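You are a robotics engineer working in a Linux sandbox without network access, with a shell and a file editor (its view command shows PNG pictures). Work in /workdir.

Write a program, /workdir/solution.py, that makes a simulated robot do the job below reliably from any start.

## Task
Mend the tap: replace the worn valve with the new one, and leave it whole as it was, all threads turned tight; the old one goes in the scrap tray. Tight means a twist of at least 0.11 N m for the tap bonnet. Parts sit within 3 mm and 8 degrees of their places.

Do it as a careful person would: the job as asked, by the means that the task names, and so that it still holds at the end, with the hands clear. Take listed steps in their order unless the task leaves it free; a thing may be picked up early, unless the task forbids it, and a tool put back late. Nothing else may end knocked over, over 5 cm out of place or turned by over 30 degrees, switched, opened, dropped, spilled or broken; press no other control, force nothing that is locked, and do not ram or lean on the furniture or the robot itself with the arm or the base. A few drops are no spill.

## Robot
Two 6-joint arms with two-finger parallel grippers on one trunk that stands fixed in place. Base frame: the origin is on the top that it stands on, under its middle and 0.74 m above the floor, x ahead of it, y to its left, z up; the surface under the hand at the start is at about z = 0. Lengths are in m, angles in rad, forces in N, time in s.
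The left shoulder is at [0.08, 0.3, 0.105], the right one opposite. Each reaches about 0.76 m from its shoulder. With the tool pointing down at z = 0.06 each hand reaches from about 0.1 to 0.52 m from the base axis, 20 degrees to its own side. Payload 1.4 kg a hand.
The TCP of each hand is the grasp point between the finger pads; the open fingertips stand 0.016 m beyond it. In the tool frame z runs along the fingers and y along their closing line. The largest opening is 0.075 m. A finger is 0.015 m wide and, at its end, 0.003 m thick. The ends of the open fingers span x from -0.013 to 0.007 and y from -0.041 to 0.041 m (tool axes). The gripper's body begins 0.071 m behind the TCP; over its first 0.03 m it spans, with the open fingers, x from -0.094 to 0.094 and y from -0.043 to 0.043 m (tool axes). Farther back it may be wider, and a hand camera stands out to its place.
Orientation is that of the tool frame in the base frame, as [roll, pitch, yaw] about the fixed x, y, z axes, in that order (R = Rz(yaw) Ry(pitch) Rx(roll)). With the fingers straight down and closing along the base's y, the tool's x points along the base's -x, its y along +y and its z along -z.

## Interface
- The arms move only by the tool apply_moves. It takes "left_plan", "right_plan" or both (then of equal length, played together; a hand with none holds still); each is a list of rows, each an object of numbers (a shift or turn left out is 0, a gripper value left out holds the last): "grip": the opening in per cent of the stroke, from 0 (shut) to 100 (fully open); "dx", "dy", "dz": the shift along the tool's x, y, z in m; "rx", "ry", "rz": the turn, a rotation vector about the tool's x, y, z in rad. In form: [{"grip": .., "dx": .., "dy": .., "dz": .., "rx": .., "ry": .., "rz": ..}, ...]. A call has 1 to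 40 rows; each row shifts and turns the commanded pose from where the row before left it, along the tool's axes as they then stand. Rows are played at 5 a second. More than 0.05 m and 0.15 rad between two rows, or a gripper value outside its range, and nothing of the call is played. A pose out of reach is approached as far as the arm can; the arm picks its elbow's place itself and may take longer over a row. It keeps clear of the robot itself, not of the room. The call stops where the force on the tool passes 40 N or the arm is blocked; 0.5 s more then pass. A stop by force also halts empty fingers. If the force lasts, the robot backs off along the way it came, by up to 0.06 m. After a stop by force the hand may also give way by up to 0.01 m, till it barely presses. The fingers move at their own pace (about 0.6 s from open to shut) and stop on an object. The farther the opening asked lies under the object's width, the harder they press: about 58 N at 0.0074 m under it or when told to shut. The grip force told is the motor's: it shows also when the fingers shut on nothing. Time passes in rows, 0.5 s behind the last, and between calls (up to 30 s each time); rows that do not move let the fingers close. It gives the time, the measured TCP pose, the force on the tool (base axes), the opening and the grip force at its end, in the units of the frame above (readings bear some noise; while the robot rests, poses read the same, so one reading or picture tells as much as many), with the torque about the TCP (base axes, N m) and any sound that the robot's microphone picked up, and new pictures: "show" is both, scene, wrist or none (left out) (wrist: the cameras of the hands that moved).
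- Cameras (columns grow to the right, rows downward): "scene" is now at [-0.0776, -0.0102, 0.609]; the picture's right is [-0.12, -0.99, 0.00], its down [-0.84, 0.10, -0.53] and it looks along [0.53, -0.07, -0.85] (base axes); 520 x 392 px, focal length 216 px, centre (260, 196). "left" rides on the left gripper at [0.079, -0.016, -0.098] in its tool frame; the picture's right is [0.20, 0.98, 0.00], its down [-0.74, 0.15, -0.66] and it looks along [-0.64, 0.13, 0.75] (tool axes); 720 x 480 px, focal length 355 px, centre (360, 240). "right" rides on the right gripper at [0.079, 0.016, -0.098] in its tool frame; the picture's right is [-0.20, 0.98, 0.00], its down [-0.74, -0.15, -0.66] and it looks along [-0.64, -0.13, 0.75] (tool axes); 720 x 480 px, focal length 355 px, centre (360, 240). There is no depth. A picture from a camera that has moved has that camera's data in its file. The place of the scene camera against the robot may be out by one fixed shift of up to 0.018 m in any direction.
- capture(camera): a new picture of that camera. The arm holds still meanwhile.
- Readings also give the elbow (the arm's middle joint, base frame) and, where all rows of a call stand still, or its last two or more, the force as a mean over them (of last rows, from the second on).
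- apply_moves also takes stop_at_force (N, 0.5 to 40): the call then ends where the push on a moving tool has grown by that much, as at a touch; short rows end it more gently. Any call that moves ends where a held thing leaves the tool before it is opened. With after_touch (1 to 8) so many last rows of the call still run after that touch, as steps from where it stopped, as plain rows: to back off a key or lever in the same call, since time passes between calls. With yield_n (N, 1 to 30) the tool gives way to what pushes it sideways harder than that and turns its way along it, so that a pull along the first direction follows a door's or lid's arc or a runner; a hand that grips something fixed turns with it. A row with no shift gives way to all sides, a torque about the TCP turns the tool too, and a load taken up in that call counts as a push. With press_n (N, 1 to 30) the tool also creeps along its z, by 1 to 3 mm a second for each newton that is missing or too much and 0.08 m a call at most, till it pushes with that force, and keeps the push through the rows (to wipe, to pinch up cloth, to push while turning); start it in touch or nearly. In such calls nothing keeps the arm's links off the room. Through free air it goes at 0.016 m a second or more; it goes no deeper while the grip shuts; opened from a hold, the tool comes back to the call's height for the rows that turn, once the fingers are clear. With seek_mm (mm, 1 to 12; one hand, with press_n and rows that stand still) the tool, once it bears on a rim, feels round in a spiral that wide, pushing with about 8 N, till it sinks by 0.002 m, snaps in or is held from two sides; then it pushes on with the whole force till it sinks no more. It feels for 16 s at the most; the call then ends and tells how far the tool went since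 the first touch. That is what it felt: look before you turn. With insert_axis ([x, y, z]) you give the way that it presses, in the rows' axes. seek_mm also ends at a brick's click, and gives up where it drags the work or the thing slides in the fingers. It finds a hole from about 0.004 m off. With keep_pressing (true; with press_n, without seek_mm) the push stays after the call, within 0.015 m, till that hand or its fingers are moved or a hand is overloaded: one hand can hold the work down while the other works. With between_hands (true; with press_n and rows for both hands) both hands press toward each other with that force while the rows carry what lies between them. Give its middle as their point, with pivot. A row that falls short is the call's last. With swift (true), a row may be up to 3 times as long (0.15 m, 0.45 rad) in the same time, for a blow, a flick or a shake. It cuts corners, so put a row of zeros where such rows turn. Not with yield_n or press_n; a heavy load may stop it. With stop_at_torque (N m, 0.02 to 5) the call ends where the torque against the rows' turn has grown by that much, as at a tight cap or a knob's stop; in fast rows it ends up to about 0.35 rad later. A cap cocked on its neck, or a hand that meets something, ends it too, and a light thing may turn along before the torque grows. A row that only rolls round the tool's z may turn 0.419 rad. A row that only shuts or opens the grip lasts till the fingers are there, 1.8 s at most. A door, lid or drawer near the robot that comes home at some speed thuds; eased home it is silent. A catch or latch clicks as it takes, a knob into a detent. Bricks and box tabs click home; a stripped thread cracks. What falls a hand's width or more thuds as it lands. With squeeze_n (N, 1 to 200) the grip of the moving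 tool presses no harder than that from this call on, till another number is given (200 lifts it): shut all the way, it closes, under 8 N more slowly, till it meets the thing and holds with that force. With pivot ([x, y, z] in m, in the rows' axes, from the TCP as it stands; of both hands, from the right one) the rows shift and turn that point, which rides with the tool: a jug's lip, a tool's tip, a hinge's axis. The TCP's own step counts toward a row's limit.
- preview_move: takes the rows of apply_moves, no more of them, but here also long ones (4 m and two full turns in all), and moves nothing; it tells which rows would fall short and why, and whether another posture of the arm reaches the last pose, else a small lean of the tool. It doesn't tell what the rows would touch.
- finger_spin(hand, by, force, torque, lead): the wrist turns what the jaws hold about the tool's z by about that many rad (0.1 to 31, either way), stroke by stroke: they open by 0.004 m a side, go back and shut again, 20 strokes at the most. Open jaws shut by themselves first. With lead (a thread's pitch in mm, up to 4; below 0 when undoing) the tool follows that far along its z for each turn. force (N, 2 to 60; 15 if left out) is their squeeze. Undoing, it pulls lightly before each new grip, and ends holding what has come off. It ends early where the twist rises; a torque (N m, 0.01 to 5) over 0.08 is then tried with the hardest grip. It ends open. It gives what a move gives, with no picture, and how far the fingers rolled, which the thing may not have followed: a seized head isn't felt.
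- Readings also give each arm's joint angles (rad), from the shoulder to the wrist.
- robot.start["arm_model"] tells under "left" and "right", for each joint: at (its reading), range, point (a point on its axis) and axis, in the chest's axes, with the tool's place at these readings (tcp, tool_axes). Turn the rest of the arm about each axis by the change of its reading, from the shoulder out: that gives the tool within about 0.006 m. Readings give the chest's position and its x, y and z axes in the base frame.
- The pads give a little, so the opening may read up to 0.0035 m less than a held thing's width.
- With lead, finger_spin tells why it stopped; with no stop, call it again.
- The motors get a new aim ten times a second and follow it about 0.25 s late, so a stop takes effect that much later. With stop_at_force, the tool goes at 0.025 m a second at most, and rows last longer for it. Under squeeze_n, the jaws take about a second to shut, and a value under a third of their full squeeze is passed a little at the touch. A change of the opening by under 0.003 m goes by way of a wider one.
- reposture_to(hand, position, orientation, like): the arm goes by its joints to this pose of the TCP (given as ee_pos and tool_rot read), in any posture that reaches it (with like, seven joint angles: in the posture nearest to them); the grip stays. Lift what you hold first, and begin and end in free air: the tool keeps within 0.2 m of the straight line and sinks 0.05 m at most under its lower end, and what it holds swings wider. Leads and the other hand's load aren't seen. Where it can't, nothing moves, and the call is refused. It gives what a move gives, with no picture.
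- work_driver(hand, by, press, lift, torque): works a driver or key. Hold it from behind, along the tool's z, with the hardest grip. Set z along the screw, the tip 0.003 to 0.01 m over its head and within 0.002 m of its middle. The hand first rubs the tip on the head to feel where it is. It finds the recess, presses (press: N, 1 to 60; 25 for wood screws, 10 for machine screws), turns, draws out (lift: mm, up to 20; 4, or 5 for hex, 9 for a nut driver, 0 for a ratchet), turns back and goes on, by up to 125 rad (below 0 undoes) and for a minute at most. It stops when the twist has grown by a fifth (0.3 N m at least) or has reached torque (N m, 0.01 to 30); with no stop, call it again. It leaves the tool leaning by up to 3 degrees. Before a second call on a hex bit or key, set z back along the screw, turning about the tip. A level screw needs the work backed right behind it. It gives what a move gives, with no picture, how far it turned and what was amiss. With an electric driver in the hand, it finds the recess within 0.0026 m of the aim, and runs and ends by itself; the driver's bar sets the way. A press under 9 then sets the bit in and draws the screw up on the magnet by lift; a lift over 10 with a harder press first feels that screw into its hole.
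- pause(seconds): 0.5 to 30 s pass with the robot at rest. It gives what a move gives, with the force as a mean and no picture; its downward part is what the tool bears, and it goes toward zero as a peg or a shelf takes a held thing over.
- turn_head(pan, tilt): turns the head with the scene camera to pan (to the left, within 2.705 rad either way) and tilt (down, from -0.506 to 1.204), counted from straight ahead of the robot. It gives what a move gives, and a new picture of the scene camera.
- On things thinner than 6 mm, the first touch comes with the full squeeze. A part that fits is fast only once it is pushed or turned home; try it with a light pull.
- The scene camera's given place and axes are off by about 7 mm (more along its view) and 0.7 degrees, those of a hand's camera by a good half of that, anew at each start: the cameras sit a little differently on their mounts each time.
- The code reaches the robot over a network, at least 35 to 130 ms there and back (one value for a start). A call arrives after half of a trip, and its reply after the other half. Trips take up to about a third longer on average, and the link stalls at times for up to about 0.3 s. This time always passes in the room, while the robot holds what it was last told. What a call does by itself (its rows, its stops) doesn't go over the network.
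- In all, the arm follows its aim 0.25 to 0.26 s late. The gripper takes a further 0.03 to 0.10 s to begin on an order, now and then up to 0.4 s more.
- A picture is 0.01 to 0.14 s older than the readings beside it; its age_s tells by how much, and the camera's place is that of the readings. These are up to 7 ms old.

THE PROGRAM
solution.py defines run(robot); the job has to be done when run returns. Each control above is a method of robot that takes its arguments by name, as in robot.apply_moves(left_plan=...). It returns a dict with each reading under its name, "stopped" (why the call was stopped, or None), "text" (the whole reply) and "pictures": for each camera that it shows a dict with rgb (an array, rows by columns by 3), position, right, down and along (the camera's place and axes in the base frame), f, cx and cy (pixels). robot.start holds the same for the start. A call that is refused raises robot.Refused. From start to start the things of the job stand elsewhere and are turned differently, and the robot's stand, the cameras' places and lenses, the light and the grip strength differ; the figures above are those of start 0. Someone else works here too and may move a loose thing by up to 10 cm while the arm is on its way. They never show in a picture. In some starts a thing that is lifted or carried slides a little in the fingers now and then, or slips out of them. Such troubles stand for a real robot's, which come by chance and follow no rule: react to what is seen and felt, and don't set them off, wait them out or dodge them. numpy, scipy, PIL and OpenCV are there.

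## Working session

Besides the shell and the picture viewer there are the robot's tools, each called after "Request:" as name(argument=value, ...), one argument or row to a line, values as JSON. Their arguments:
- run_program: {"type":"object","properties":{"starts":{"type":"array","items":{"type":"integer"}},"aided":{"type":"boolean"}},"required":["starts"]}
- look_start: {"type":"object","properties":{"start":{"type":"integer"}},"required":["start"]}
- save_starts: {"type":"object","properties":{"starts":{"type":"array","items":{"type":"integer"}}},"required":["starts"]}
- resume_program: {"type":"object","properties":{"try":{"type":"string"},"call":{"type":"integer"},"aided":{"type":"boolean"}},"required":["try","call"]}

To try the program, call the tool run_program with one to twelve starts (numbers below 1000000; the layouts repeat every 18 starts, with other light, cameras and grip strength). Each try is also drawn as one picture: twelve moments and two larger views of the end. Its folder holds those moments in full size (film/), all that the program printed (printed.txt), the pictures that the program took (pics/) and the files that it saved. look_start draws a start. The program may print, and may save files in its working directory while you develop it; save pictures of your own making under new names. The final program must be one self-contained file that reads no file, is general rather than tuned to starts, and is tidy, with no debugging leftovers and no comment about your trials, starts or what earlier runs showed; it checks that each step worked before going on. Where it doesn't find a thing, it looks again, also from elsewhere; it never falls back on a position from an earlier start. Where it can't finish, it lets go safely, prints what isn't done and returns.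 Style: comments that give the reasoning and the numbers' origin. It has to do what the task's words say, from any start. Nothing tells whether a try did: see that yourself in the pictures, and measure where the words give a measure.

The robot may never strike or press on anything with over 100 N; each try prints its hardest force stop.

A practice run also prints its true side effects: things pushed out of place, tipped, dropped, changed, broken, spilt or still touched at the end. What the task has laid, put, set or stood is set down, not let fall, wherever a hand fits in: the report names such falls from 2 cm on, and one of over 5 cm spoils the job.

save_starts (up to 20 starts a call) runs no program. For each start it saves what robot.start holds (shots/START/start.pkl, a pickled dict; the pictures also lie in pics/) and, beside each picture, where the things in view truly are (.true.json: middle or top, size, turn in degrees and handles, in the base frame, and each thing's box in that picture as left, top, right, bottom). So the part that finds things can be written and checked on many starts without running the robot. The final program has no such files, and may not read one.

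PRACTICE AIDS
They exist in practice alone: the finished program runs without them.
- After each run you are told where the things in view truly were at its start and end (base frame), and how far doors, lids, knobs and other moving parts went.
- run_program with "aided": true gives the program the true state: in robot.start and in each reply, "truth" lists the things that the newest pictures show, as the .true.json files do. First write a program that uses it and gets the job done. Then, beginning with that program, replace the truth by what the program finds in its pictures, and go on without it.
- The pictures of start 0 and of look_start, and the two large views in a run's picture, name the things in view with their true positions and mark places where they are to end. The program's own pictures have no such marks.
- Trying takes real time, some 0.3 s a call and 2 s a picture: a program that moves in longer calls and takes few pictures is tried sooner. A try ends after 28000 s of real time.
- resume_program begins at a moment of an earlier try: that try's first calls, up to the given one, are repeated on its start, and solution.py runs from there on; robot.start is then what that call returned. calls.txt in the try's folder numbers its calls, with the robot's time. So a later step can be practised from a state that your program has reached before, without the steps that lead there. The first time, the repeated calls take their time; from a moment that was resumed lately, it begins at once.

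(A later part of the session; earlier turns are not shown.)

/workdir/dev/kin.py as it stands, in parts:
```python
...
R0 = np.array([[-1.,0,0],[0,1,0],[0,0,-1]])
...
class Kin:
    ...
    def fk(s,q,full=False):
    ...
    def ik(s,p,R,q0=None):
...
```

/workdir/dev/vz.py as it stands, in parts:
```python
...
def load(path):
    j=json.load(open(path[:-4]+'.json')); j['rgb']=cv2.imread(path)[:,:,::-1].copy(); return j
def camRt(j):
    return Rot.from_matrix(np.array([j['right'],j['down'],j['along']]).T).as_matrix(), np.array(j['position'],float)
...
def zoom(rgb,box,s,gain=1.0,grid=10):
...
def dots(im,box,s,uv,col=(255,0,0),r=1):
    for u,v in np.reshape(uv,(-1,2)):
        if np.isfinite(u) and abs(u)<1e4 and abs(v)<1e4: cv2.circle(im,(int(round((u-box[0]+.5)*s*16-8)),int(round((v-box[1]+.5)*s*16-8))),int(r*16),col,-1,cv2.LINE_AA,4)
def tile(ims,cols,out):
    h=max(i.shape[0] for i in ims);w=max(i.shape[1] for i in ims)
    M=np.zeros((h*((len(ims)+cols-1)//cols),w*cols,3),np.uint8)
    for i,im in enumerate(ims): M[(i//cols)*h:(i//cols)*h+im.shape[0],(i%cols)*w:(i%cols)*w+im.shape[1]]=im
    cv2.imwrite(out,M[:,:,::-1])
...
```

View /tmp/a.png

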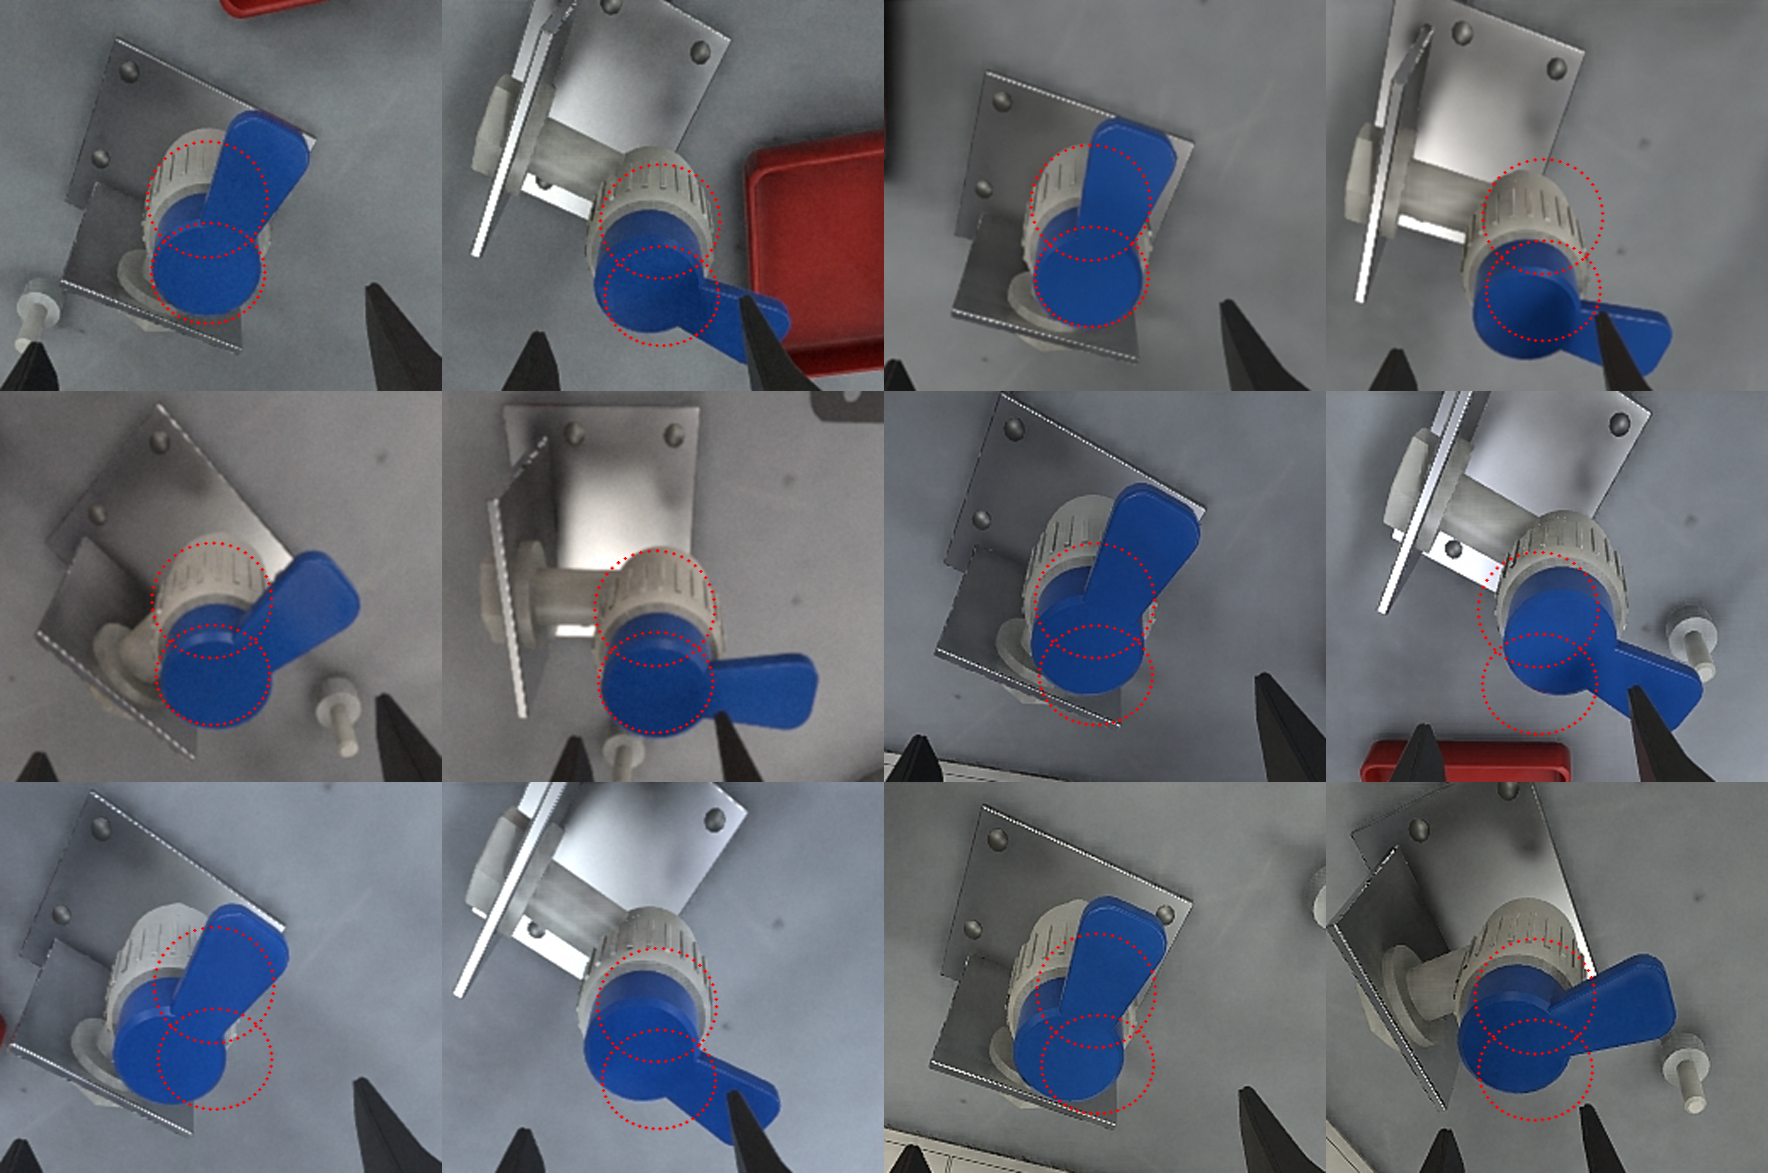

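```bash
cd /workdir; cat > dev/geo.py <<'EOF'
import numpy as np, cv2
from scipy.spatial import ConvexHull
from scipy.spatial.transform import Rotation as Rot
from scipy.ndimage import map_coordinates
F,CX,CY=355.1,359.5,239.5
def rv(v): return Rot.from_rotvec(v).as_matrix()
def project(R,t,X):
    Y=(X-t)@R
    return np.stack([F*Y[...,0]/Y[...,2]+CX,F*Y[...,1]/Y[...,2]+CY],-1)
ANG=np.linspace(0,2*np.pi,20,endpoint=False)
def planes(V):
    E=ConvexHull(V).equations
    return E[np.unique(np.round(E,5),axis=0,return_index=True)[1]]
def hidden(X,C,hulls,eps=3e-4):
    out=np.zeros(len(X),bool); D=C-X
    for E in hulls:
        a=X@E[:,:3].T+E[:,3]+eps; b=D@E[:,:3].T
        with np.errstate(divide='ignore',invalid='ignore'): s=-a/b
        lo=np.where(b<0,s,0).max(1).clip(0); hi=np.where(b>0,s,1).min(1)
        out|=lo<hi
    return out
def seg(a,b,n):
    a,b=np.array(a,float),np.array(b,float); s=(np.arange(n)+.5)/n
    return a+(b-a)*s[:,None], np.tile((b-a)/np.linalg.norm(b-a),(n,1))
def ring(r,z,n,O=np.zeros(3),A=np.eye(3)):
    a=np.linspace(0,2*np.pi,n,endpoint=False)
    return np.stack([r*np.cos(a),r*np.sin(a),z+0*a],1)@A.T+O, np.stack([-np.sin(a),np.cos(a),0*a],1)@A.T
def sides(r,z0,z1,n,C,O=np.zeros(3),A=np.eye(3)):
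    c=(C-O)@A; d=np.hypot(c[0],c[1]); b=np.arctan2(c[1],c[0]); h=np.arccos(min(r/d,1))
    P=[seg([r*np.cos(b+s*h),r*np.sin(b+s*h),z0],[r*np.cos(b+s*h),r*np.sin(b+s*h),z1],n) for s in (1,-1)]
    return np.vstack([p[0] for p in P])@A.T+O, np.vstack([p[1] for p in P])@A.T
def cyl(r,z0,z1,O=np.zeros(3),A=np.eye(3),r1=None):
    return planes(np.vstack([ring(r,z0,20,O,A)[0],ring(r if r1 is None else r1,z1,20,O,A)[0]]))
def box(x0,x1,y0,y1,z0,z1):
    return planes(np.array([[x,y,z] for x in (x0,x1) for y in (y0,y1) for z in (z0,z1)]))
def normals(R,t,X,T):
    u=project(R,t,X); d=project(R,t,X+1e-4*T)-u; d/=np.linalg.norm(d,axis=1)[:,None]
    return u,np.stack([-d[:,1],d[:,0]],1)
def prep(rgb):
    return np.log(cv2.GaussianBlur(rgb.astype(np.float32),(0,0),0.6)+20)
def profiles(img,u,n,reach,step=0.5,along=(-2,-1,0,1,2)):
    s=np.arange(-reach-1,reach+1+1e-6,step); al=np.array(along,float)
    t=np.stack([n[:,1],-n[:,0]],1)
    P=(u[:,None,None]+s[None,:,None,None]*n[:,None,None]+al[None,None,:,None]*t[:,None,None]).astype(np.float32)
    V=cv2.remap(img,P[...,0].reshape(len(u),-1),P[...,1].reshape(len(u),-1),cv2.INTER_LINEAR,borderMode=cv2.BORDER_REPLICATE)
    return s,V.reshape(len(u),len(s),len(al),-1).mean(2)
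def strength(img,u,n,reach):
    s,V=profiles(img,u,n,reach)
    G=np.linalg.norm(V[:,2:]-V[:,:-2],axis=2)/np.sqrt(V.shape[2])
    return s[1:-1],G
def peaks(s,G,sig):
    ok=np.zeros_like(G,bool); ok[:,1:-1]=(G[:,1:-1]>=G[:,:-2])&(G[:,1:-1]>G[:,2:])
    S=np.where(ok,G/(G+0.05)*np.exp(-0.5*(s/sig)**2),0); k=S.argmax(1).clip(1,len(s)-2); i=np.arange(len(G))
    a,b,c=G[i,k-1],G[i,k],G[i,k+1]
    off=s[k]+0.5*np.clip(0.5*(a-c)/np.minimum(a-2*b+c,-1e-9),-.5,.5)
    return off,np.where(S.max(1)>0,b**2/(b**2+0.03**2),0)
EOF
cat > /tmp/t.py <<'EOF'
import sys; sys.path.insert(0,'/workdir/dev')
from vz import *
import glob
ims=[]
fs=sorted(glob.glob(f'/workdir/runs/008_start3/pics/*right.png'))
ims.append(zoom(load(fs[3])['rgb'],(240,0,420,200),5,1.2,0))
ims.append(zoom(load('/workdir/runs/007_start0/pics/116_right.png')['rgb'],(270,45,450,245+25),4.4,1.2,0))
tile(ims,2,'/tmp/a.png')
EOF
ls runs/007_start0/pics | tail -4; sed -i 's/116_right/115_right/' /tmp/t.py; python3 /tmp/t.py
```

```text
116_right.json
116_right.png
116_scene.json
116_scene.png
```

View /tmp/a.png

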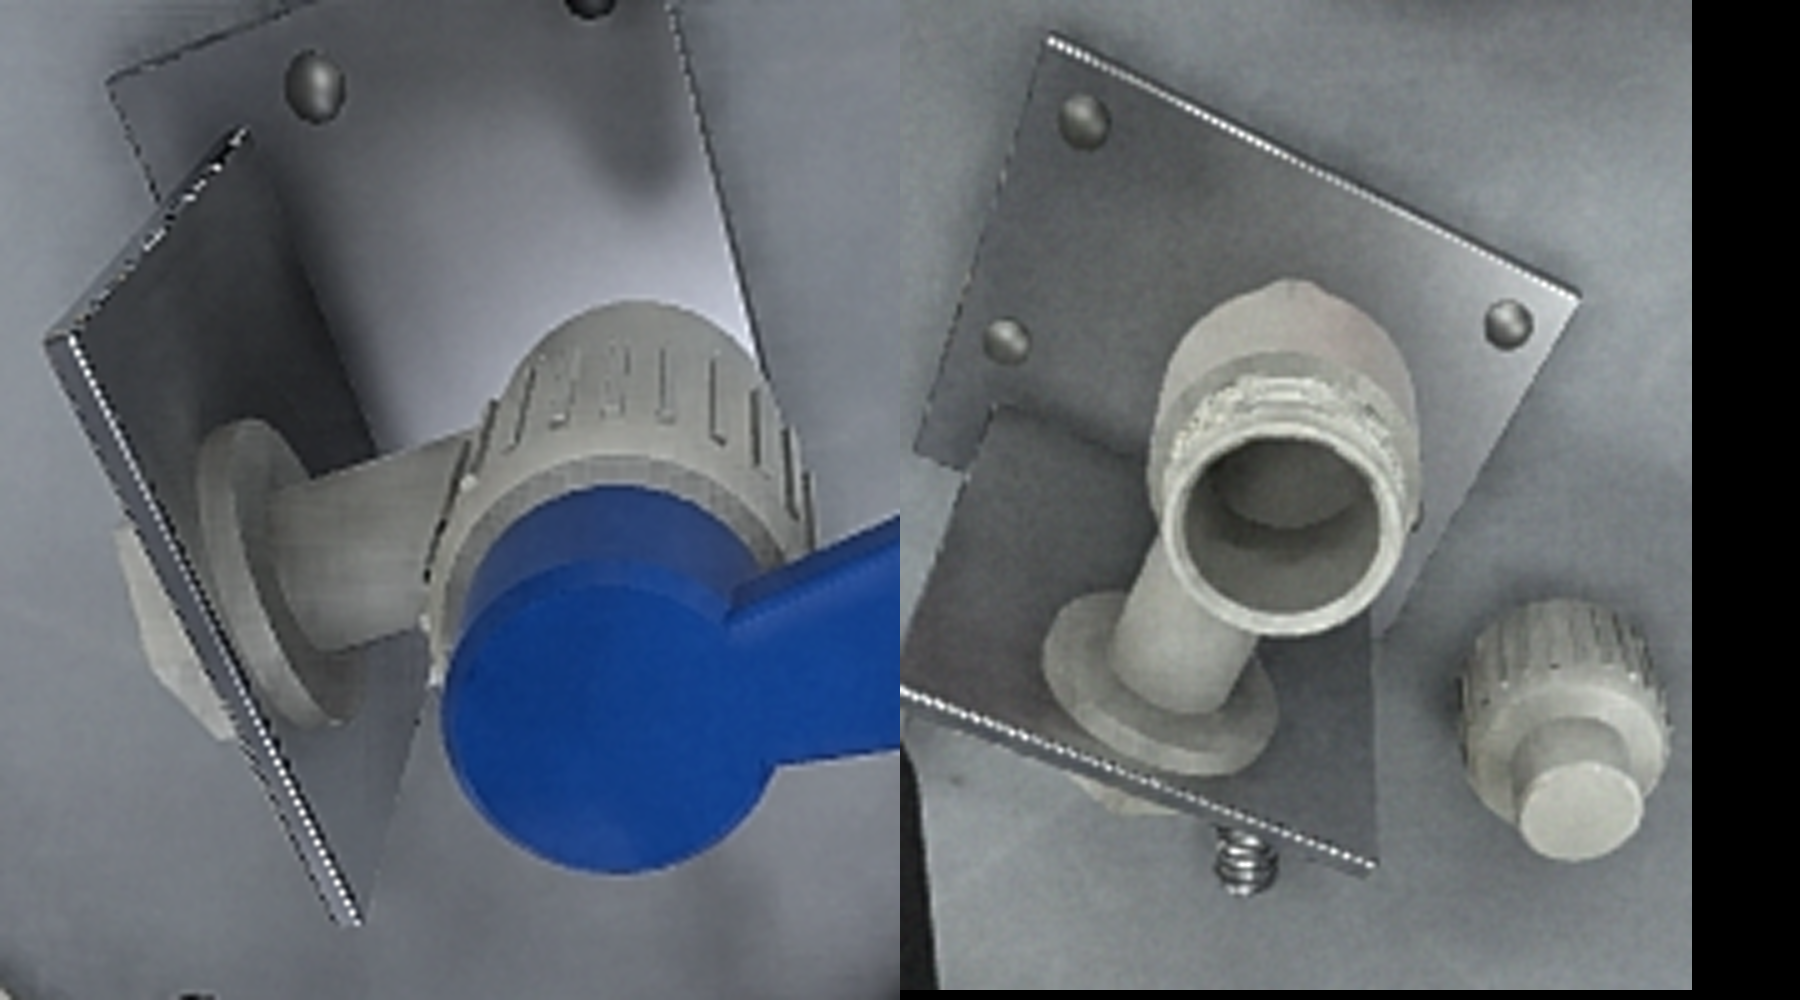

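```bash
cd /workdir; cat > dev/ba.py <<'EOF'
import sys; sys.path.insert(0,'/workdir/dev')
import glob, json, pickle
from vz import load, camRt, zoom, dots, tile
from geo import *
from scipy.ndimage import gaussian_filter1d
np.set_printoptions(precision=3, suppress=True, linewidth=200)
P0=dict(px0=-10,px1=62,py=44,pz=3,sx0=-2,sx1=35,sy=36,sr=3.8,sz=4,wx0=45,wx1=48,wy=34,wz=88,fr=16,fx=41,az=70,pr=9,
 br=16,bz0=60,nr=17.3,nz0=84,nz1=107,hr=14.5,hz0=111,hz1=126.5,tr=13.3,tz=128,ax0=-14,ay0=7,ax1=-35,ay1=10,ax2=-39.5,az1=127.3,az0=121,
 ro=13.3,ri=11.3,rz=97,or_=10.5,oz=124,ot=9.5,otz=125,kr=15,kz=110,spr=6.5,spz=38)
AX=np.array([[0,0,1.],[1,0,0],[0,1,0]])
def model(p,C,state):
    p={k:v*1e-3 for k,v in p.items()}; globals().update({'_':0}); g=type('G',(),p)
    E=[]
    def add(name,kind,xt): E.append((name,kind,xt[0],xt[1]))
    c=[(g.px0,-g.py),(g.px0,g.py),(g.px1,g.py),(g.px1,-g.py)]
    for i in range(4): add('plate%d'%i,1,seg([*c[i],g.pz],[*c[(i+1)%4],g.pz],24))
    for x in (g.sx0,g.sx1):
        for y in (-g.sy,g.sy): add('screw',0,ring(g.sr,g.sz,10,np.array([x,y,0])))
    add('wallf',1,seg([g.wx0,-g.wy,g.wz],[g.wx0,g.wy,g.wz],24))
    add('wallb',1,seg([g.wx1,-g.wy,g.wz],[g.wx1,g.wy,g.wz],24))
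    for y in (-g.wy,g.wy): add('walls',1,seg([g.wx0,y,0.006],[g.wx0,y,g.wz],16))
    O=np.array([0,0,g.az])
    add('flange',0,ring(g.fr,g.wx0-.0005,30,O,AX)); add('flange2',0,ring(g.fr,g.fx,30,O,AX))
    add('pipe',0,sides(g.pr,0.016,g.fx,8,C,O,AX))
    add('body',0,ring(g.br,g.bz0,40)); add('bodys',0,sides(g.br,g.bz0,0.083,6,C))
    add('spout',0,ring(g.spr,g.spz,16))
    H=[box(g.wx0,g.wx1,-g.wy,g.wy,0,g.wz),cyl(g.fr,g.fx,g.wx0,O,AX),cyl(g.pr,0,g.wx0,O,AX),cyl(g.br,g.bz0,0.084),cyl(g.spr,g.spz,g.bz0),cyl(0.0155,g.wx1,g.wx1+0.008,O,AX)]
    if state in('lever','bonnet'):
        H+=[cyl(g.nr+.0008,g.nz0,g.nz1),cyl(g.nr,g.nz1,g.kz,r1=g.kr)]
        add('nut',0,ring(g.nr,g.nz1,40))
    if state=='bonnet':
        H+=[cyl(g.or_,g.kz,g.oz)]
        add('boss',0,ring(g.or_,g.oz,30));add('bosst',0,ring(g.ot,g.otz,30))
    if state=='open':
        H+=[cyl(g.ro,0.084,g.rz)]
        add('rimo',0,ring(g.ro,g.rz,40));add('rimi',0,ring(g.ri,g.rz,40))
    if state=='lever':
        H+=[cyl(g.hr,g.hz0,g.hz1),planes(np.array([[x,s*y,z] for x,y in ((g.ax0,g.ay0),(g.ax1,g.ay1),(g.ax2,g.ay1-.003)) for s in (1,-1) for z in (g.az0,g.az1)]))]
        add('hub0',0,ring(g.hr,g.hz0,48)); add('hubs',0,sides(g.hr,g.hz0,g.hz1,6,C))
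        X,T=ring(g.hr,g.hz1,48); add('hub1',2,(X,T))
        for s in (1,-1):
            add('arm1',3,seg([g.ax0,s*g.ay0,g.az1],[g.ax1,s*g.ay1,g.az1],8))
            add('arm0',3,seg([g.ax0,s*g.ay0,g.az0],[g.ax1,s*g.ay1,g.az0],8))
        add('arme1',3,seg([g.ax2,-.005,g.az1],[g.ax2,.005,g.az1],5));add('arme0',3,seg([g.ax2,-.005,g.az0],[g.ax2,.005,g.az0],5))
    return E,H
def cat(E): return np.vstack([e[2] for e in E]),np.vstack([e[3] for e in E]),np.concatenate([[e[1]]*len(e[2]) for e in E]),np.concatenate([[e[0]]*len(e[2]) for e in E])
def fingermask(rgb):
    g=cv2.GaussianBlur(rgb.max(2),(0,0),1.5); m=(g<0.42*np.median(g[:200])).astype(np.uint8)
    m=cv2.morphologyEx(m,cv2.MORPH_OPEN,np.ones((3,3)))
    n,l=cv2.connectedComponents(m); keep=np.unique(l[400:]); m=np.isin(l,keep[keep>0]).astype(np.uint8)
    return cv2.dilate(m,np.ones((9,9)))>0
def measure(v,p,sig):
    R,t=v['R'],v['t']; E,H=model(p,t,v['state']); X,T,K,N=cat(E)
    u,n=normals(R,t,X,T)
    ok=~hidden(X,t,H)&(u[:,0]>4)&(u[:,0]<715)&(u[:,1]>4)&(u[:,1]<400)
    ok[ok]&=~v['mask'][u[ok,1].astype(int),u[ok,0].astype(int)]
    if v['state']=='lever':  # silhouette-only edges of the lever
        Hl=H[-2:]
        def inside(uu):
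            d=np.c_[(uu[:,0]-CX)/F,(uu[:,1]-CY)/F,np.ones(len(uu))]@R.T
            return hidden(t+d*0.5,t,Hl,0)
        sil=inside(u+2*n)^inside(u-2*n)
        ok&=(K<2)|sil
    i=np.flatnonzero(ok); s,G=strength(v['img'],u[i],n[i],int(2.5*sig+2))
    G[K[i]==1]=np.sqrt(gaussian_filter1d(G[K[i]==1]**2,2.0,axis=1))
    off,w=peaks(s,G,sig)
    return i,u[i]+off[:,None]*n[i],n[i],w,X[i],N[i]
def jac(R,t,X,n):
    u=project(R,t,X); J=[]
    for k in range(3):
        d=np.zeros(3);d[k]=1e-5; J.append(((project(R,t+d,X)-u)*n).sum(1)/1e-5)
    for k in range(3):
        d=np.zeros(3);d[k]=1e-5; Q=rv(d); c=np.array([0,0,.12]); J.append(((project(Q@R,c+Q@(t-c),X)-u)*n).sum(1)/1e-5)
    return u,np.array(J).T
def upd(v,d):
    Q=rv(d[3:]);c=np.array([0,0,.12]); v['R']=Q@v['R']; v['t']=c+Q@(v['t']-c)+d[:3]
def fit(v,p,sigs):
    for sig in sigs:
        i,m,n,w,X,N=measure(v,p,sig)
        for _ in range(3):
            u,J=jac(v['R'],v['t'],X,n); r=((m-u)*n).sum(1); W=w/(1+(r/(0.5*sig))**2)
            upd(v,np.linalg.solve(J.T@(W[:,None]*J)+np.diag([1e4]*3+[1e3]*3),J.T@(W*r)))
    v['q']=(w*(np.abs(r)<0.7)).sum()/len(r)
def coarse(v,p):
    R,t=v['R'],v['t']; E,H=model(p,t,v['state']); X,T,K,N=cat(E)
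    ok=~hidden(X,t,H); X,T=X[ok],T[ok]
    gx=cv2.Sobel(v['img'],cv2.CV_32F,1,0)/8; gy=cv2.Sobel(v['img'],cv2.CV_32F,0,1)/8
    maps=[]
    for a in np.arange(8)*np.pi/8:
        g=np.linalg.norm(gx*np.cos(a)+gy*np.sin(a),axis=2); h=np.linalg.norm(-gx*np.sin(a)+gy*np.cos(a),axis=2)
        g=(g/(g+h+0.04))**2; g[v['mask']]=0.03; maps.append(np.pad(cv2.GaussianBlur(g,(0,0),1.3),80,constant_values=0.03))
    best=(-1,)
    for a in np.radians([-4,-2,0,2,4]):
     for b in np.radians([-4,-2,0,2,4]):
      for dz in (-.006,0,.006):
        w=dict(R=R,t=t); upd(w,np.array([0,0,dz,a,b,0])); u,n=normals(w['R'],w['t'],X,T)
        k=np.round(np.arctan2(n[:,1],n[:,0])/(np.pi/8)).astype(int)%8; S=np.zeros((81,81),np.float32)
        for (x,y),kk in zip(np.round(u[::2]).astype(int)+80,k[::2]):
            if 40<=x<839 and 40<=y<599: S+=maps[kk][y-40:y+41,x-40:x+41]
        if S.max()>best[0]: best=(S.max(),w,np.array(np.unravel_index(S.argmax(),S.shape))[::-1]-40)
    _,w,d=best; Q=rv(w['R']@np.array([d[1],-d[0],0])/F); v['R']=Q@w['R']; v['t']=w['t']
def view(f,c,state):
    j=load(f); R,t=camRt(j); t=t-[c[0],c[1],0]
    return dict(f=f,R=R,t=t,R0=R.copy(),t0=t.copy(),img=prep(j['rgb']),mask=fingermask(j['rgb']),state=state,c=c)
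def bundle(V,p,free,sig):
    A=np.zeros((len(free),)*2);b=np.zeros(len(free));back=[];res={}
    for v in V:
        i,m,n,w,X,N=measure(v,p,sig); u,J=jac(v['R'],v['t'],X,n); r=((m-u)*n).sum(1); W=w/(1+(r/0.6)**2)
        Jp=np.array([((project(v['R'],v['t'],cat(model({**p,k:p[k]+.02},v['t'],v['state'],)[0])[0][i])-u)*n).sum(1)/.02 for k in free]).T
        Hi=np.linalg.inv(J.T@(W[:,None]*J)+np.diag([1e4]*3+[1e3]*3)); B=J.T@(W[:,None]*Jp); g=J.T@(W*r)
        A+=Jp.T@(W[:,None]*Jp)-B.T@Hi@B; b+=Jp.T@(W*r)-B.T@Hi@g; back.append((Hi,B,g))
        for k in set(N): res.setdefault(k,[]).append(np.c_[r[N==k],w[N==k]])
    d=np.linalg.solve(A+0.3*np.eye(len(free)),b)
    for k,x in zip(free,d): p[k]+=x
    for v,(Hi,B,g) in zip(V,back): upd(v,Hi@(g-B@d))
    return {k:np.vstack(x) for k,x in res.items()}
def draw(v,p,box=(240,0,500,260),s=2):
    im=zoom(load(v['f'])['rgb'],box,s,1.2,0); i,m,n,w,X,N=measure(v,p,1.5)
    dots(im,box,s,project(v['R'],v['t'],X),r=1); return im
EOF
cat > /tmp/t.py <<'EOF'
import sys; sys.path.insert(0,'/workdir/dev')
from ba import *
import time
V=[]
for s in [0,1,2,3,4,11]:
    fs=sorted(glob.glob(f'/workdir/runs/008_start{s}/pics/*right.png'))
    c=[t for t in json.load(open(f'/workdir/shots/{s}/pics/000_scene.true.json'))['things'] if t['name']=='tap bonnet'][0]['centre']
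    for f in fs[1:]:
        v=view(f,c,'lever'); v['s']=s; coarse(v,P0); fit(v,P0,[4,3,2,2,1.5]); V.append(v)
    print(s,np.round([v['q'] for v in V if v['s']==s],2))
pickle.dump([{k:x for k,x in v.items() if k not in('img','mask')} for v in V],open('/tmp/V.pkl','wb'))
tile([draw(v,P0) for v in V[1:60:10]],3,'/tmp/a.png')
EOF
time python3 /tmp/t.py
```

```text
0 [0.66 0.53 0.53 0.58 0.54 0.62 0.59 0.51 0.52 0.58 0.48 0.58 0.57 0.51 0.59 0.55 0.56 0.57 0.02 0.61 0.52]Traceback (most recent call last):
  File "/tmp/t.py", line 9, in <module>
    v=view(f,c,'lever'); v['s']=s; coarse(v,P0); fit(v,P0,[4,3,2,2,1.5]); V.append(v)
                                                 ~~~^^^^^^^^^^^^^^^^^^^^
  File "/workdir/dev/ba.py", line 79, in fit
    i,m,n,w,X,N=measure(v,p,sig)
                ~~~~~~~^^^^^^^^^
  File "/workdir/dev/ba.py", line 64, in measure
    i=np.flatnonzero(ok); s,G=strength(v['img'],u[i],n[i],int(2.5*sig+2))
                              ~~~~~~~~^^^^^^^^^^^^^^^^^^^^^^^^^^^^^^^^^^^
  File "/workdir/dev/geo.py", line 48, in strength
    s,V=profiles(img,u,n,reach)
        ~~~~~~~~^^^^^^^^^^^^^^^
  File "/workdir/dev/geo.py", line 45, in profiles
    V=cv2.remap(img,P[...,0].reshape(len(u),-1),P[...,1].reshape(len(u),-1),cv2.INTER_LINEAR,borderMode=cv2.BORDER_REPLICATE)
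                    ~~~~~~~~~~~~~~~~^^^^^^^^^^^
ValueError: cannot reshape array of size 0 into shape (0,newaxis)

real	0m25.672s
user	0m22.892s
sys	0m2.851s
```

View /tmp/a.png

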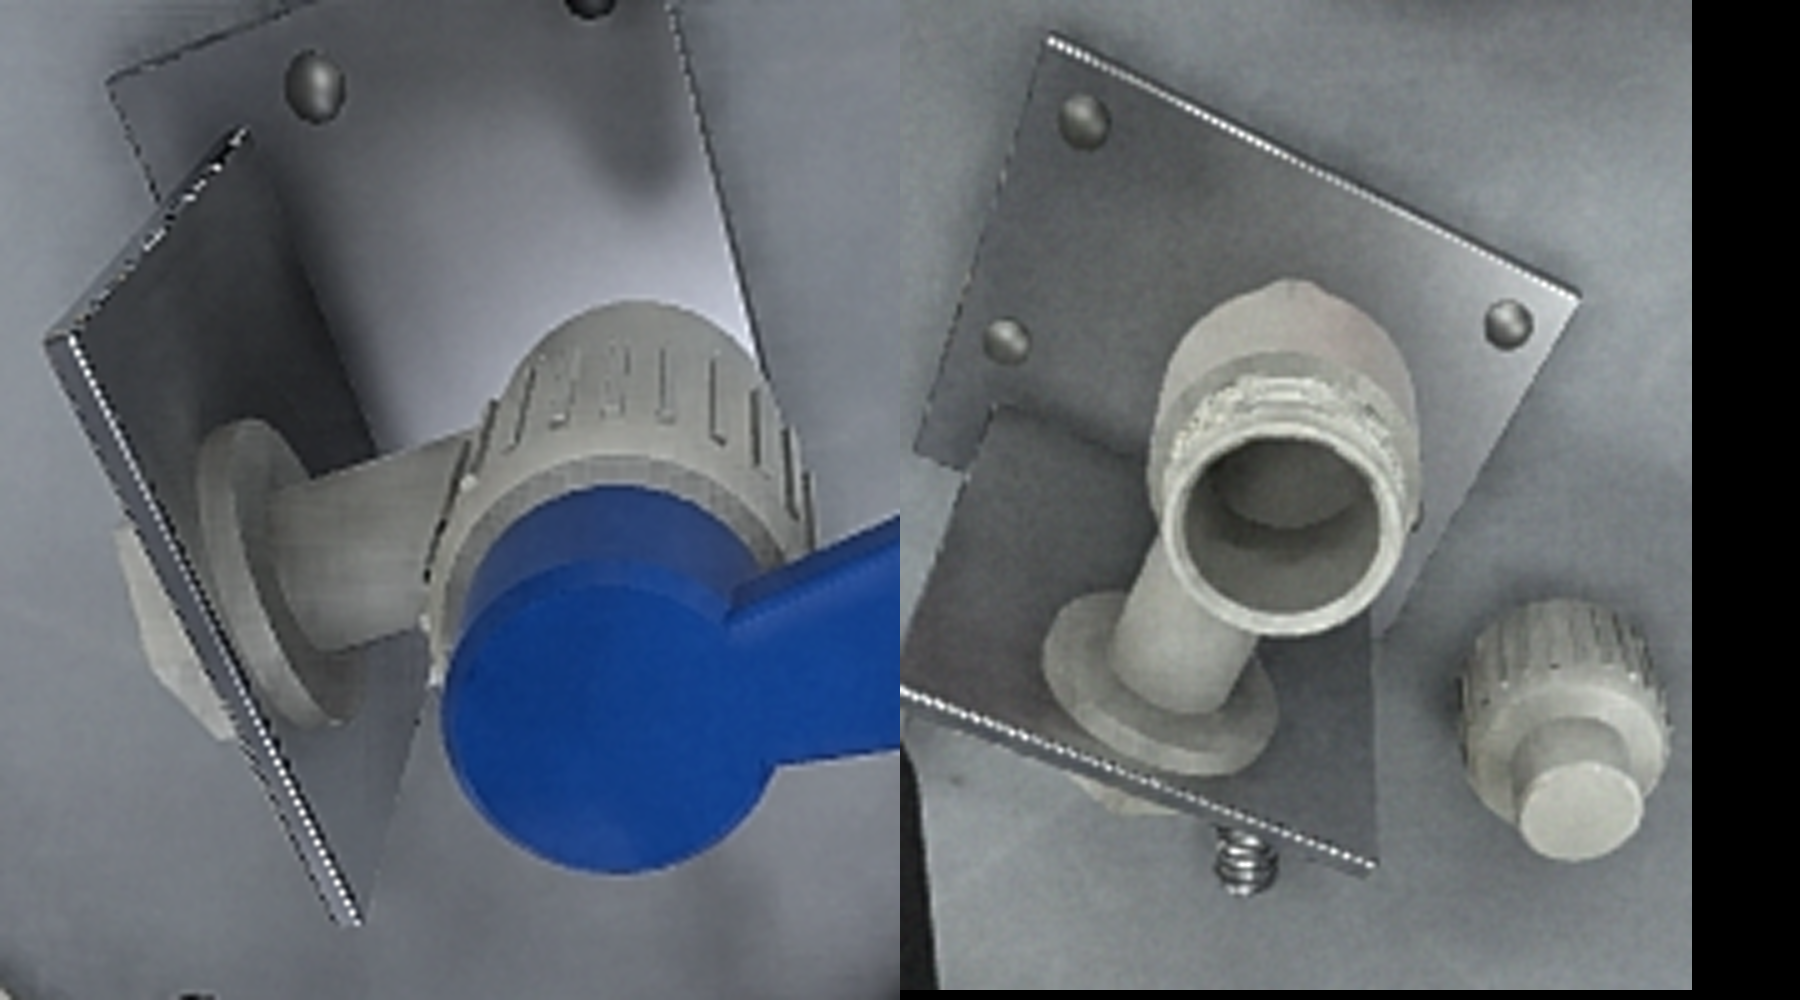

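```bash
cd /workdir; cat > /tmp/t.py <<'EOF'
import sys; sys.path.insert(0,'/workdir/dev')
from ba import *
V=[]
def add(f,c,st,s):
    v=view(f,c,st); v['s']=s
    try:
        coarse(v,P0); fit(v,P0,[4,3,2,2,1.5]); V.append(v)
    except ValueError: pass
for s in [0,1,2,3,4,11]:
    fs=sorted(glob.glob(f'/workdir/runs/008_start{s}/pics/*right.png'))
    c=[t for t in json.load(open(f'/workdir/shots/{s}/pics/000_scene.true.json'))['things'] if t['name']=='tap bonnet'][0]['centre']
    for f in fs[1:]: add(f,c,'lever',s)
c=[.246,-.16]
for n in '008 009 010 011 014 016 018 022'.split(): add(f'runs/003_start0/pics/{n}_right.png',c,'lever',100)
for f in ['runs/004_start0/pics/041_right.png','runs/004_start0/pics/042_right.png','runs/005_start0/pics/045_right.png']: add(f,c,'bonnet',101)
for n in '089 090 091 104 105 115 116'.split():
    f=f'runs/007_start0/pics/{n}_right.png'
    if glob.glob(f): add(f,c,'open',102)
V=[v for v in V if v['q']>0.3]
p=dict(P0); free=[k for k in p if k not in('tz','pz','tr','ax0','ax1','hz1','kr','kz')]
for sig in [3,2,2,1.5,1.5,1.2,1.2]:
    res=bundle(V,p,free,sig)
    for v in V: fit(v,p,[sig])
print({k:round(float(x),2) for k,x in p.items()})
for k,x in sorted(res.items()): print(k,len(x),'w %.2f'%x[:,1].mean(),'med %.2f mad %.2f'%(np.median(x[:,0]),np.median(np.abs(x[:,0]))),end='; ')
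for s in sorted(set(v['s'] for v in V)): print(s,np.round([v['q'] for v in V if v['s']==s],2))
pickle.dump((p,[{k:x for k,x in v.items() if k not in('img','mask')} for v in V]),open('/tmp/V.pkl','wb'))
tile([draw(v,p) for v in V[1:50:13]+[V[-9],V[-1]]],3,'/tmp/a.png')
EOF
time python3 /tmp/t.py
```

```text
{'px0': -11.31, 'px1': 59.9, 'py': 44.74, 'pz': 3.0, 'sx0': -2.67, 'sx1': 34.35, 'sy': 35.99, 'sr': 3.58, 'sz': 4.79, 'wx0': 44.29, 'wx1': 47.26, 'wy': 34.53, 'wz': 87.83, 'fr': 16.8, 'fx': 39.71, 'az': 68.32, 'pr': 8.93, 'br': 15.9, 'bz0': 65.02, 'nr': 17.68, 'nz0': 84.0, 'nz1': 105.44, 'hr': 14.18, 'hz0': 111.49, 'hz1': 126.5, 'tr': 13.3, 'tz': 128.0, 'ax0': -14.0, 'ay0': 7.29, 'ax1': -35.0, 'ay1': 10.13, 'ax2': -39.49, 'az1': 127.46, 'az0': 123.46, 'ro': 13.18, 'ri': 11.16, 'rz': 95.22, 'or_': 10.68, 'oz': 124.29, 'ot': 9.68, 'otz': 125.36, 'kr': 15.0, 'kz': 110.0, 'spr': 6.7, 'spz': 36.95}
arm0 735 w 0.98 med 0.12 mad 0.26; arm1 1209 w 0.98 med -0.04 mad 0.18; arme0 450 w 0.98 med 0.04 mad 0.13; arme1 193 w 0.98 med -0.01 mad 0.24; body 1680 w 0.88 med -0.06 mad 0.17; bodys 155 w 0.94 med 0.12 mad 0.25; boss 90 w 0.83 med -0.02 mad 0.17; bosst 90 w 0.79 med -0.05 mad 0.20; flange 1657 w 0.89 med -0.03 mad 0.20; flange2 2099 w 0.83 med 0.05 mad 0.18; hub0 1954 w 0.96 med -0.02 mad 0.12; hub1 3366 w 0.97 med 0.06 mad 0.20; hubs 1230 w 0.93 med -0.01 mad 0.22; nut 2393 w 0.77 med 0.31 mad 0.69; pipe 768 w 0.89 med -0.03 mad 0.22; plate0 2536 w 0.97 med -0.00 mad 0.14; plate1 1713 w 0.84 med 0.07 mad 0.21; plate2 522 w 0.76 med -0.03 mad 0.32; plate3 2269 w 0.78 med -0.10 mad 0.22; rimi 280 w 0.95 med -0.51 mad 0.86; rimo 272 w 0.82 med 0.01 mad 0.36; screw 3144 w 0.93 med -0.01 mad 0.37; spout 438 w 0.86 med 0.04 mad 0.23; wallb 2830 w 0.83 med -0.16 mad 0.43; wallf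 2814 w 0.96 med 0.00 mad 0.34; walls 2965 w 0.86 med -0.06 mad 0.33; 0 [0.78 0.72 0.71 0.8  0.72 0.75 0.69 0.71 0.68 0.74 0.77 0.74 0.76 0.72 0.73 0.73 0.73 0.74 0.8  0.63]
1 [0.75 0.7  0.71 0.75 0.72 0.77 0.67 0.63 0.68 0.72 0.77 0.68 0.74 0.64 0.72 0.74 0.73 0.7  0.67 0.68]
2 [0.66 0.65 0.7  0.71 0.67 0.65 0.64 0.64 0.68 0.64 0.65 0.67 0.66 0.62 0.68 0.68 0.53 0.61]
3 [0.63 0.81 0.78 0.78 0.78 0.82 0.79 0.78 0.76 0.82 0.82 0.81 0.82 0.8  0.8  0.81 0.8  0.77 0.77 0.74]
4 [0.54 0.73 0.71 0.81 0.67 0.76 0.7  0.71 0.69 0.75 0.75 0.75 0.74 0.76 0.71 0.76 0.74 0.76 0.62 0.76]
11 [0.91 0.82 0.83 0.81 0.82 0.78 0.8  0.79 0.84 0.83 0.82 0.79 0.83 0.84 0.84 0.76 0.74 0.7 ]
100 [0.7  0.76 0.69 0.78 0.7  0.67 0.71 0.69]
101 [0.68 0.75 0.71]
102 [0.74 0.68 0.7  0.7  0.7  0.72 0.72]
real	4m56.214s
user	4m44.958s
sys	0m11.455s
```

View /tmp/a.png

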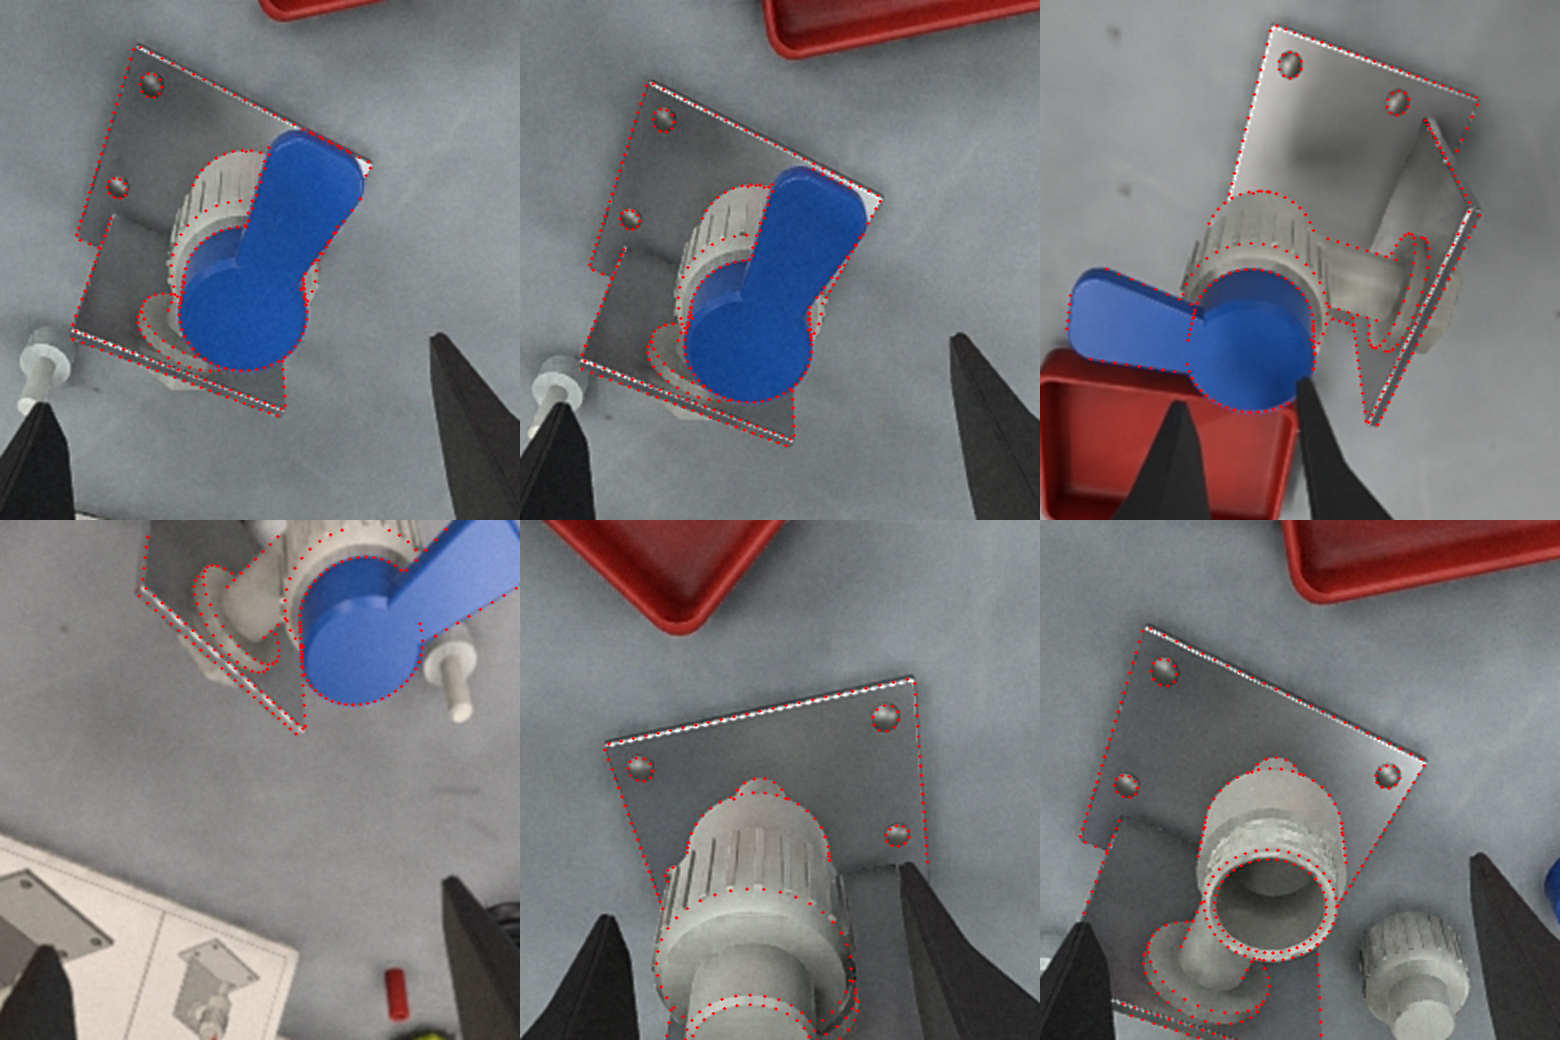

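```bash
cd /workdir; cat > dev/kfit.py <<'EOF'
import sys; sys.path.insert(0,'/workdir/dev')
from kin import *
import json
from scipy.optimize import least_squares
np.set_printoptions(precision=2, suppress=True, linewidth=200)
p,V=pickle.load(open('/tmp/V.pkl','rb'))
def rv(v): return Rot.from_rotvec(v).as_matrix()
def data(s):
    log=pickle.load(open(f'/workdir/runs/008_start{s}/log.pkl','rb')); st=log[-1][3]; k=Kin(st); D=[]; prev=np.array(st['right_joint angles'])[k.idx]; dirn=np.zeros(6)
    for tag,cp,cR,o in log[:-1]:
        q=np.array(o['right_joint angles'])[k.idx]; dq=q-prev; prev=q; dirn=np.clip(dirn+dq/0.003,-1,1)
        if 'right' not in o['pictures']: continue
        pic=o['pictures']['right']
        m=[v for v in V if v['s']==s and np.abs(v['t0']+[*v['c'][:2],0]-pic['position']).max()<6e-5]
        if not m: continue
        v=m[0]; pe=np.array(o['right_ee_pos']); Re=Rot.from_euler('xyz',o['right_tool_rot']).as_matrix()
        qc,_=k.ik(cp,cR,q)
        D.append(dict(tag=tag,q=q,qc=qc,dirn=dirn.copy(),v=v,Rn=v['R0'],tn=v['t0']+[*v['c'][:2],0],pe=pe,Re=Re,R=v['R'],t=v['t']+[*v['c'][:2],0]))
    return k,D
def predict(k,d,dq,ct,cr):
    p0,R0_=k.fk(d['q']); p1,R1=k.fk(d['q']+dq); Q=R1@R0_.T
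    t=p1+Q@(d['tn']-p0+R0_@ct); R=Q@d['Rn']@rv(cr); return R,t
def err(d,R,t):
    c=np.array([*d['v']['c'][:2],0.12])
    return np.r_[(R@d['R'].T@(c-d['t'])+t-c)*1000,np.degrees(Rot.from_matrix(R@d['R'].T).as_rotvec())]
if __name__=='__main__':
  for s in [0,1,2,3,4,11]:
    k,D=data(s)
    def f(x,raw=False):
        E=np.array([err(d,*predict(k,d,x[:6],x[6:9],x[9:12])) for d in D])
        if raw: return E
        return np.r_[(E/[.3,.3,.5,.2,.2,.2]).ravel(),x[:6]/.05,x[6:9]/.005,x[9:12]/.007]
    r=least_squares(f,np.zeros(12),x_scale=0.01,loss='soft_l1'); E=f(r.x,True)
    print(s,'dq',np.degrees(r.x[:6]),'ct',r.x[6:9]*1000,'cr',np.degrees(r.x[9:]),'rms',E.std(0),'raw',np.sqrt((f(np.zeros(12),True)**2).mean(0)))
    if s in(3,):
        for d,e in zip(D,E): print('   ',d['tag'],e,d['dirn'])
EOF
python3 dev/kfit.py
```

```text
0 dq [ 0.21 -0.45  1.95 -1.25  0.21  0.91] ct [-1.83  1.16 -9.05] cr [-0.05 -0.36 -0.3 ] rms [0.37 0.6  0.46 0.17 0.08 0.19] raw [1.71 1.48 2.85 0.65 0.31 0.77]
1 dq [-1.32  1.62  2.59 -2.17 -0.51 -5.06] ct [  1.57   7.92 -17.03] cr [0.11 0.24 0.03] rms [0.89 2.25 1.53 0.17 0.17 0.21] raw [6.62 3.48 1.98 0.8  2.06 3.84]
2 dq [ 1.07 -1.36  4.13 -3.53  1.62  2.18] ct [ -0.6   -0.06 -11.78] cr [ 0.5  -0.06  0.  ] rms [0.59 0.89 1.07 0.2  0.09 0.17] raw [1.63 1.31 3.47 0.54 1.45 1.3 ]
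3 dq [ 2.34 -1.97  1.5  -2.19  2.09  0.65] ct [-3.84 -1.54 -1.05] cr [0.15 0.05 0.12] rms [0.65 0.97 0.54 0.18 0.66 0.2 ] raw [5.   5.68 1.92 0.3  3.45 1.42]
    high [ 0.32  1.66 -0.4  -0.32  3.05 -0.41] [ 1. -1.  1.  1.  1. -1.]
    tap [-0.35  0.7   0.1   0.04  0.05  0.19] [1. 1. 1. 1. 1. 1.]
    roll [-0.05 -0.61  0.38  0.15  0.    0.27] [ 1.   -1.    1.    1.   -0.67 -1.  ]
    roll [ 0.07 -1.51 -0.9   0.17  0.09  0.27] [ 1. -1.  1.  1. -1. -1.]
    roll [ 0.68 -1.54  0.24  0.2  -0.03 -0.17] [-1.  1. -1.  1. -1.  1.]
    roll [ 0.72 -0.63  0.04  0.02 -0.04 -0.14] [-1.    1.   -1.    0.67 -0.33  1.  ]
    roll [ 0.66 -0.2  -0.02 -0.14 -0.02 -0.03] [-1.   -1.    1.    0.   -0.33  1.  ]
    roll [ 0.34 -0.55 -0.77 -0.26  0.11 -0.08] [-1. -1.  1.  1. -1.  1.]
    roll [-0.01  0.55 -0.49 -0.12 -0.    0.38] [ 1.    1.   -1.    0.33 -1.   -1.  ]
    roll [-0.26  0.04  0.39 -0.01  0.01  0.28] [ 1.    1.   -1.    0.33 -1.   -1.  ]
    shift [-0.34  0.87  1.39 -0.05  0.09  0.23] [ 1.    1.   -1.    1.   -1.   -0.67]
    shift [ 0.26 -0.18 -0.74  0.01 -0.04  0.22] [-0.67 -1.    1.   -1.   -1.   -1.  ]
    shift [ 0.09 -0.08  0.04 -0.02  0.01  0.15] [-0.    1.   -1.   -0.33 -1.   -0.67]
    shift [-0.06 -0.76  0.08  0.02 -0.02  0.26] [ 1.    1.   -1.   -0.33 -1.    1.  ]
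    shift [ 0.38 -0.93  0.38 -0.02 -0.01  0.01] [-1.    1.   -1.    0.33 -0.33 -1.  ]
    shift [ 0.8   0.51  0.3  -0.07  0.07 -0.14] [-1.    1.   -1.    0.33  0.33 -1.  ]
    shift [-0.27  0.43  0.19  0.07 -0.    0.2 ] [ 1.   -0.67  0.67  0.33 -0.33  1.  ]
    tilt [-0.01  0.95 -0.7   0.42  0.26  0.27] [-0.33 -1.    1.   -1.   -1.   -0.33]
    far [-2.24  1.23  0.55  0.36  0.38  0.31] [ 1.  1. -1.  1. -1.  1.]
    far [-0.72 -2.12  0.28  0.15  0.11  0.01] [ 1.  1.  1. -1.  1.  1.]
4 dq [ 1.72 -2.05  0.78 -1.16  0.23  3.2 ] ct [-2.38  2.46  4.42] cr [0.34 0.29 0.2 ] rms [0.61 1.22 0.78 0.3  0.68 0.17] raw [5.59 9.91 2.67 1.78 1.7  1.53]
11 dq [ 2.05 -2.33  1.07 -1.85  1.38  1.22] ct [-0.03  6.02  0.33] cr [ 0.19 -0.3  -0.37] rms [2.38 1.24 1.19 0.25 1.07 0.14] raw [3.04 8.21 1.09 0.51 3.3  0.74]
```

```bash
cd /workdir
cp /tmp/V.pkl dev/V.pkl; cat > /tmp/t.py <<'EOF'
import sys; sys.path.insert(0,'/workdir/dev')
from vz import *
import glob
fs=sorted(glob.glob(f'/workdir/runs/008_start4/pics/*right.png'))
a=load(fs[2])['rgb']; a=(255*(a/255.)**0.5).astype(np.uint8)
b=load(fs[5])['rgb']; b=(255*(b/255.)**0.5).astype(np.uint8)
tile([zoom(a,(70,150,690,480),2.4,1,20),zoom(b,(70,150,690,480),2.4,1,20)],1,'/tmp/a.png')
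EOF
python3 /tmp/t.py
```

```text
(no output)
```

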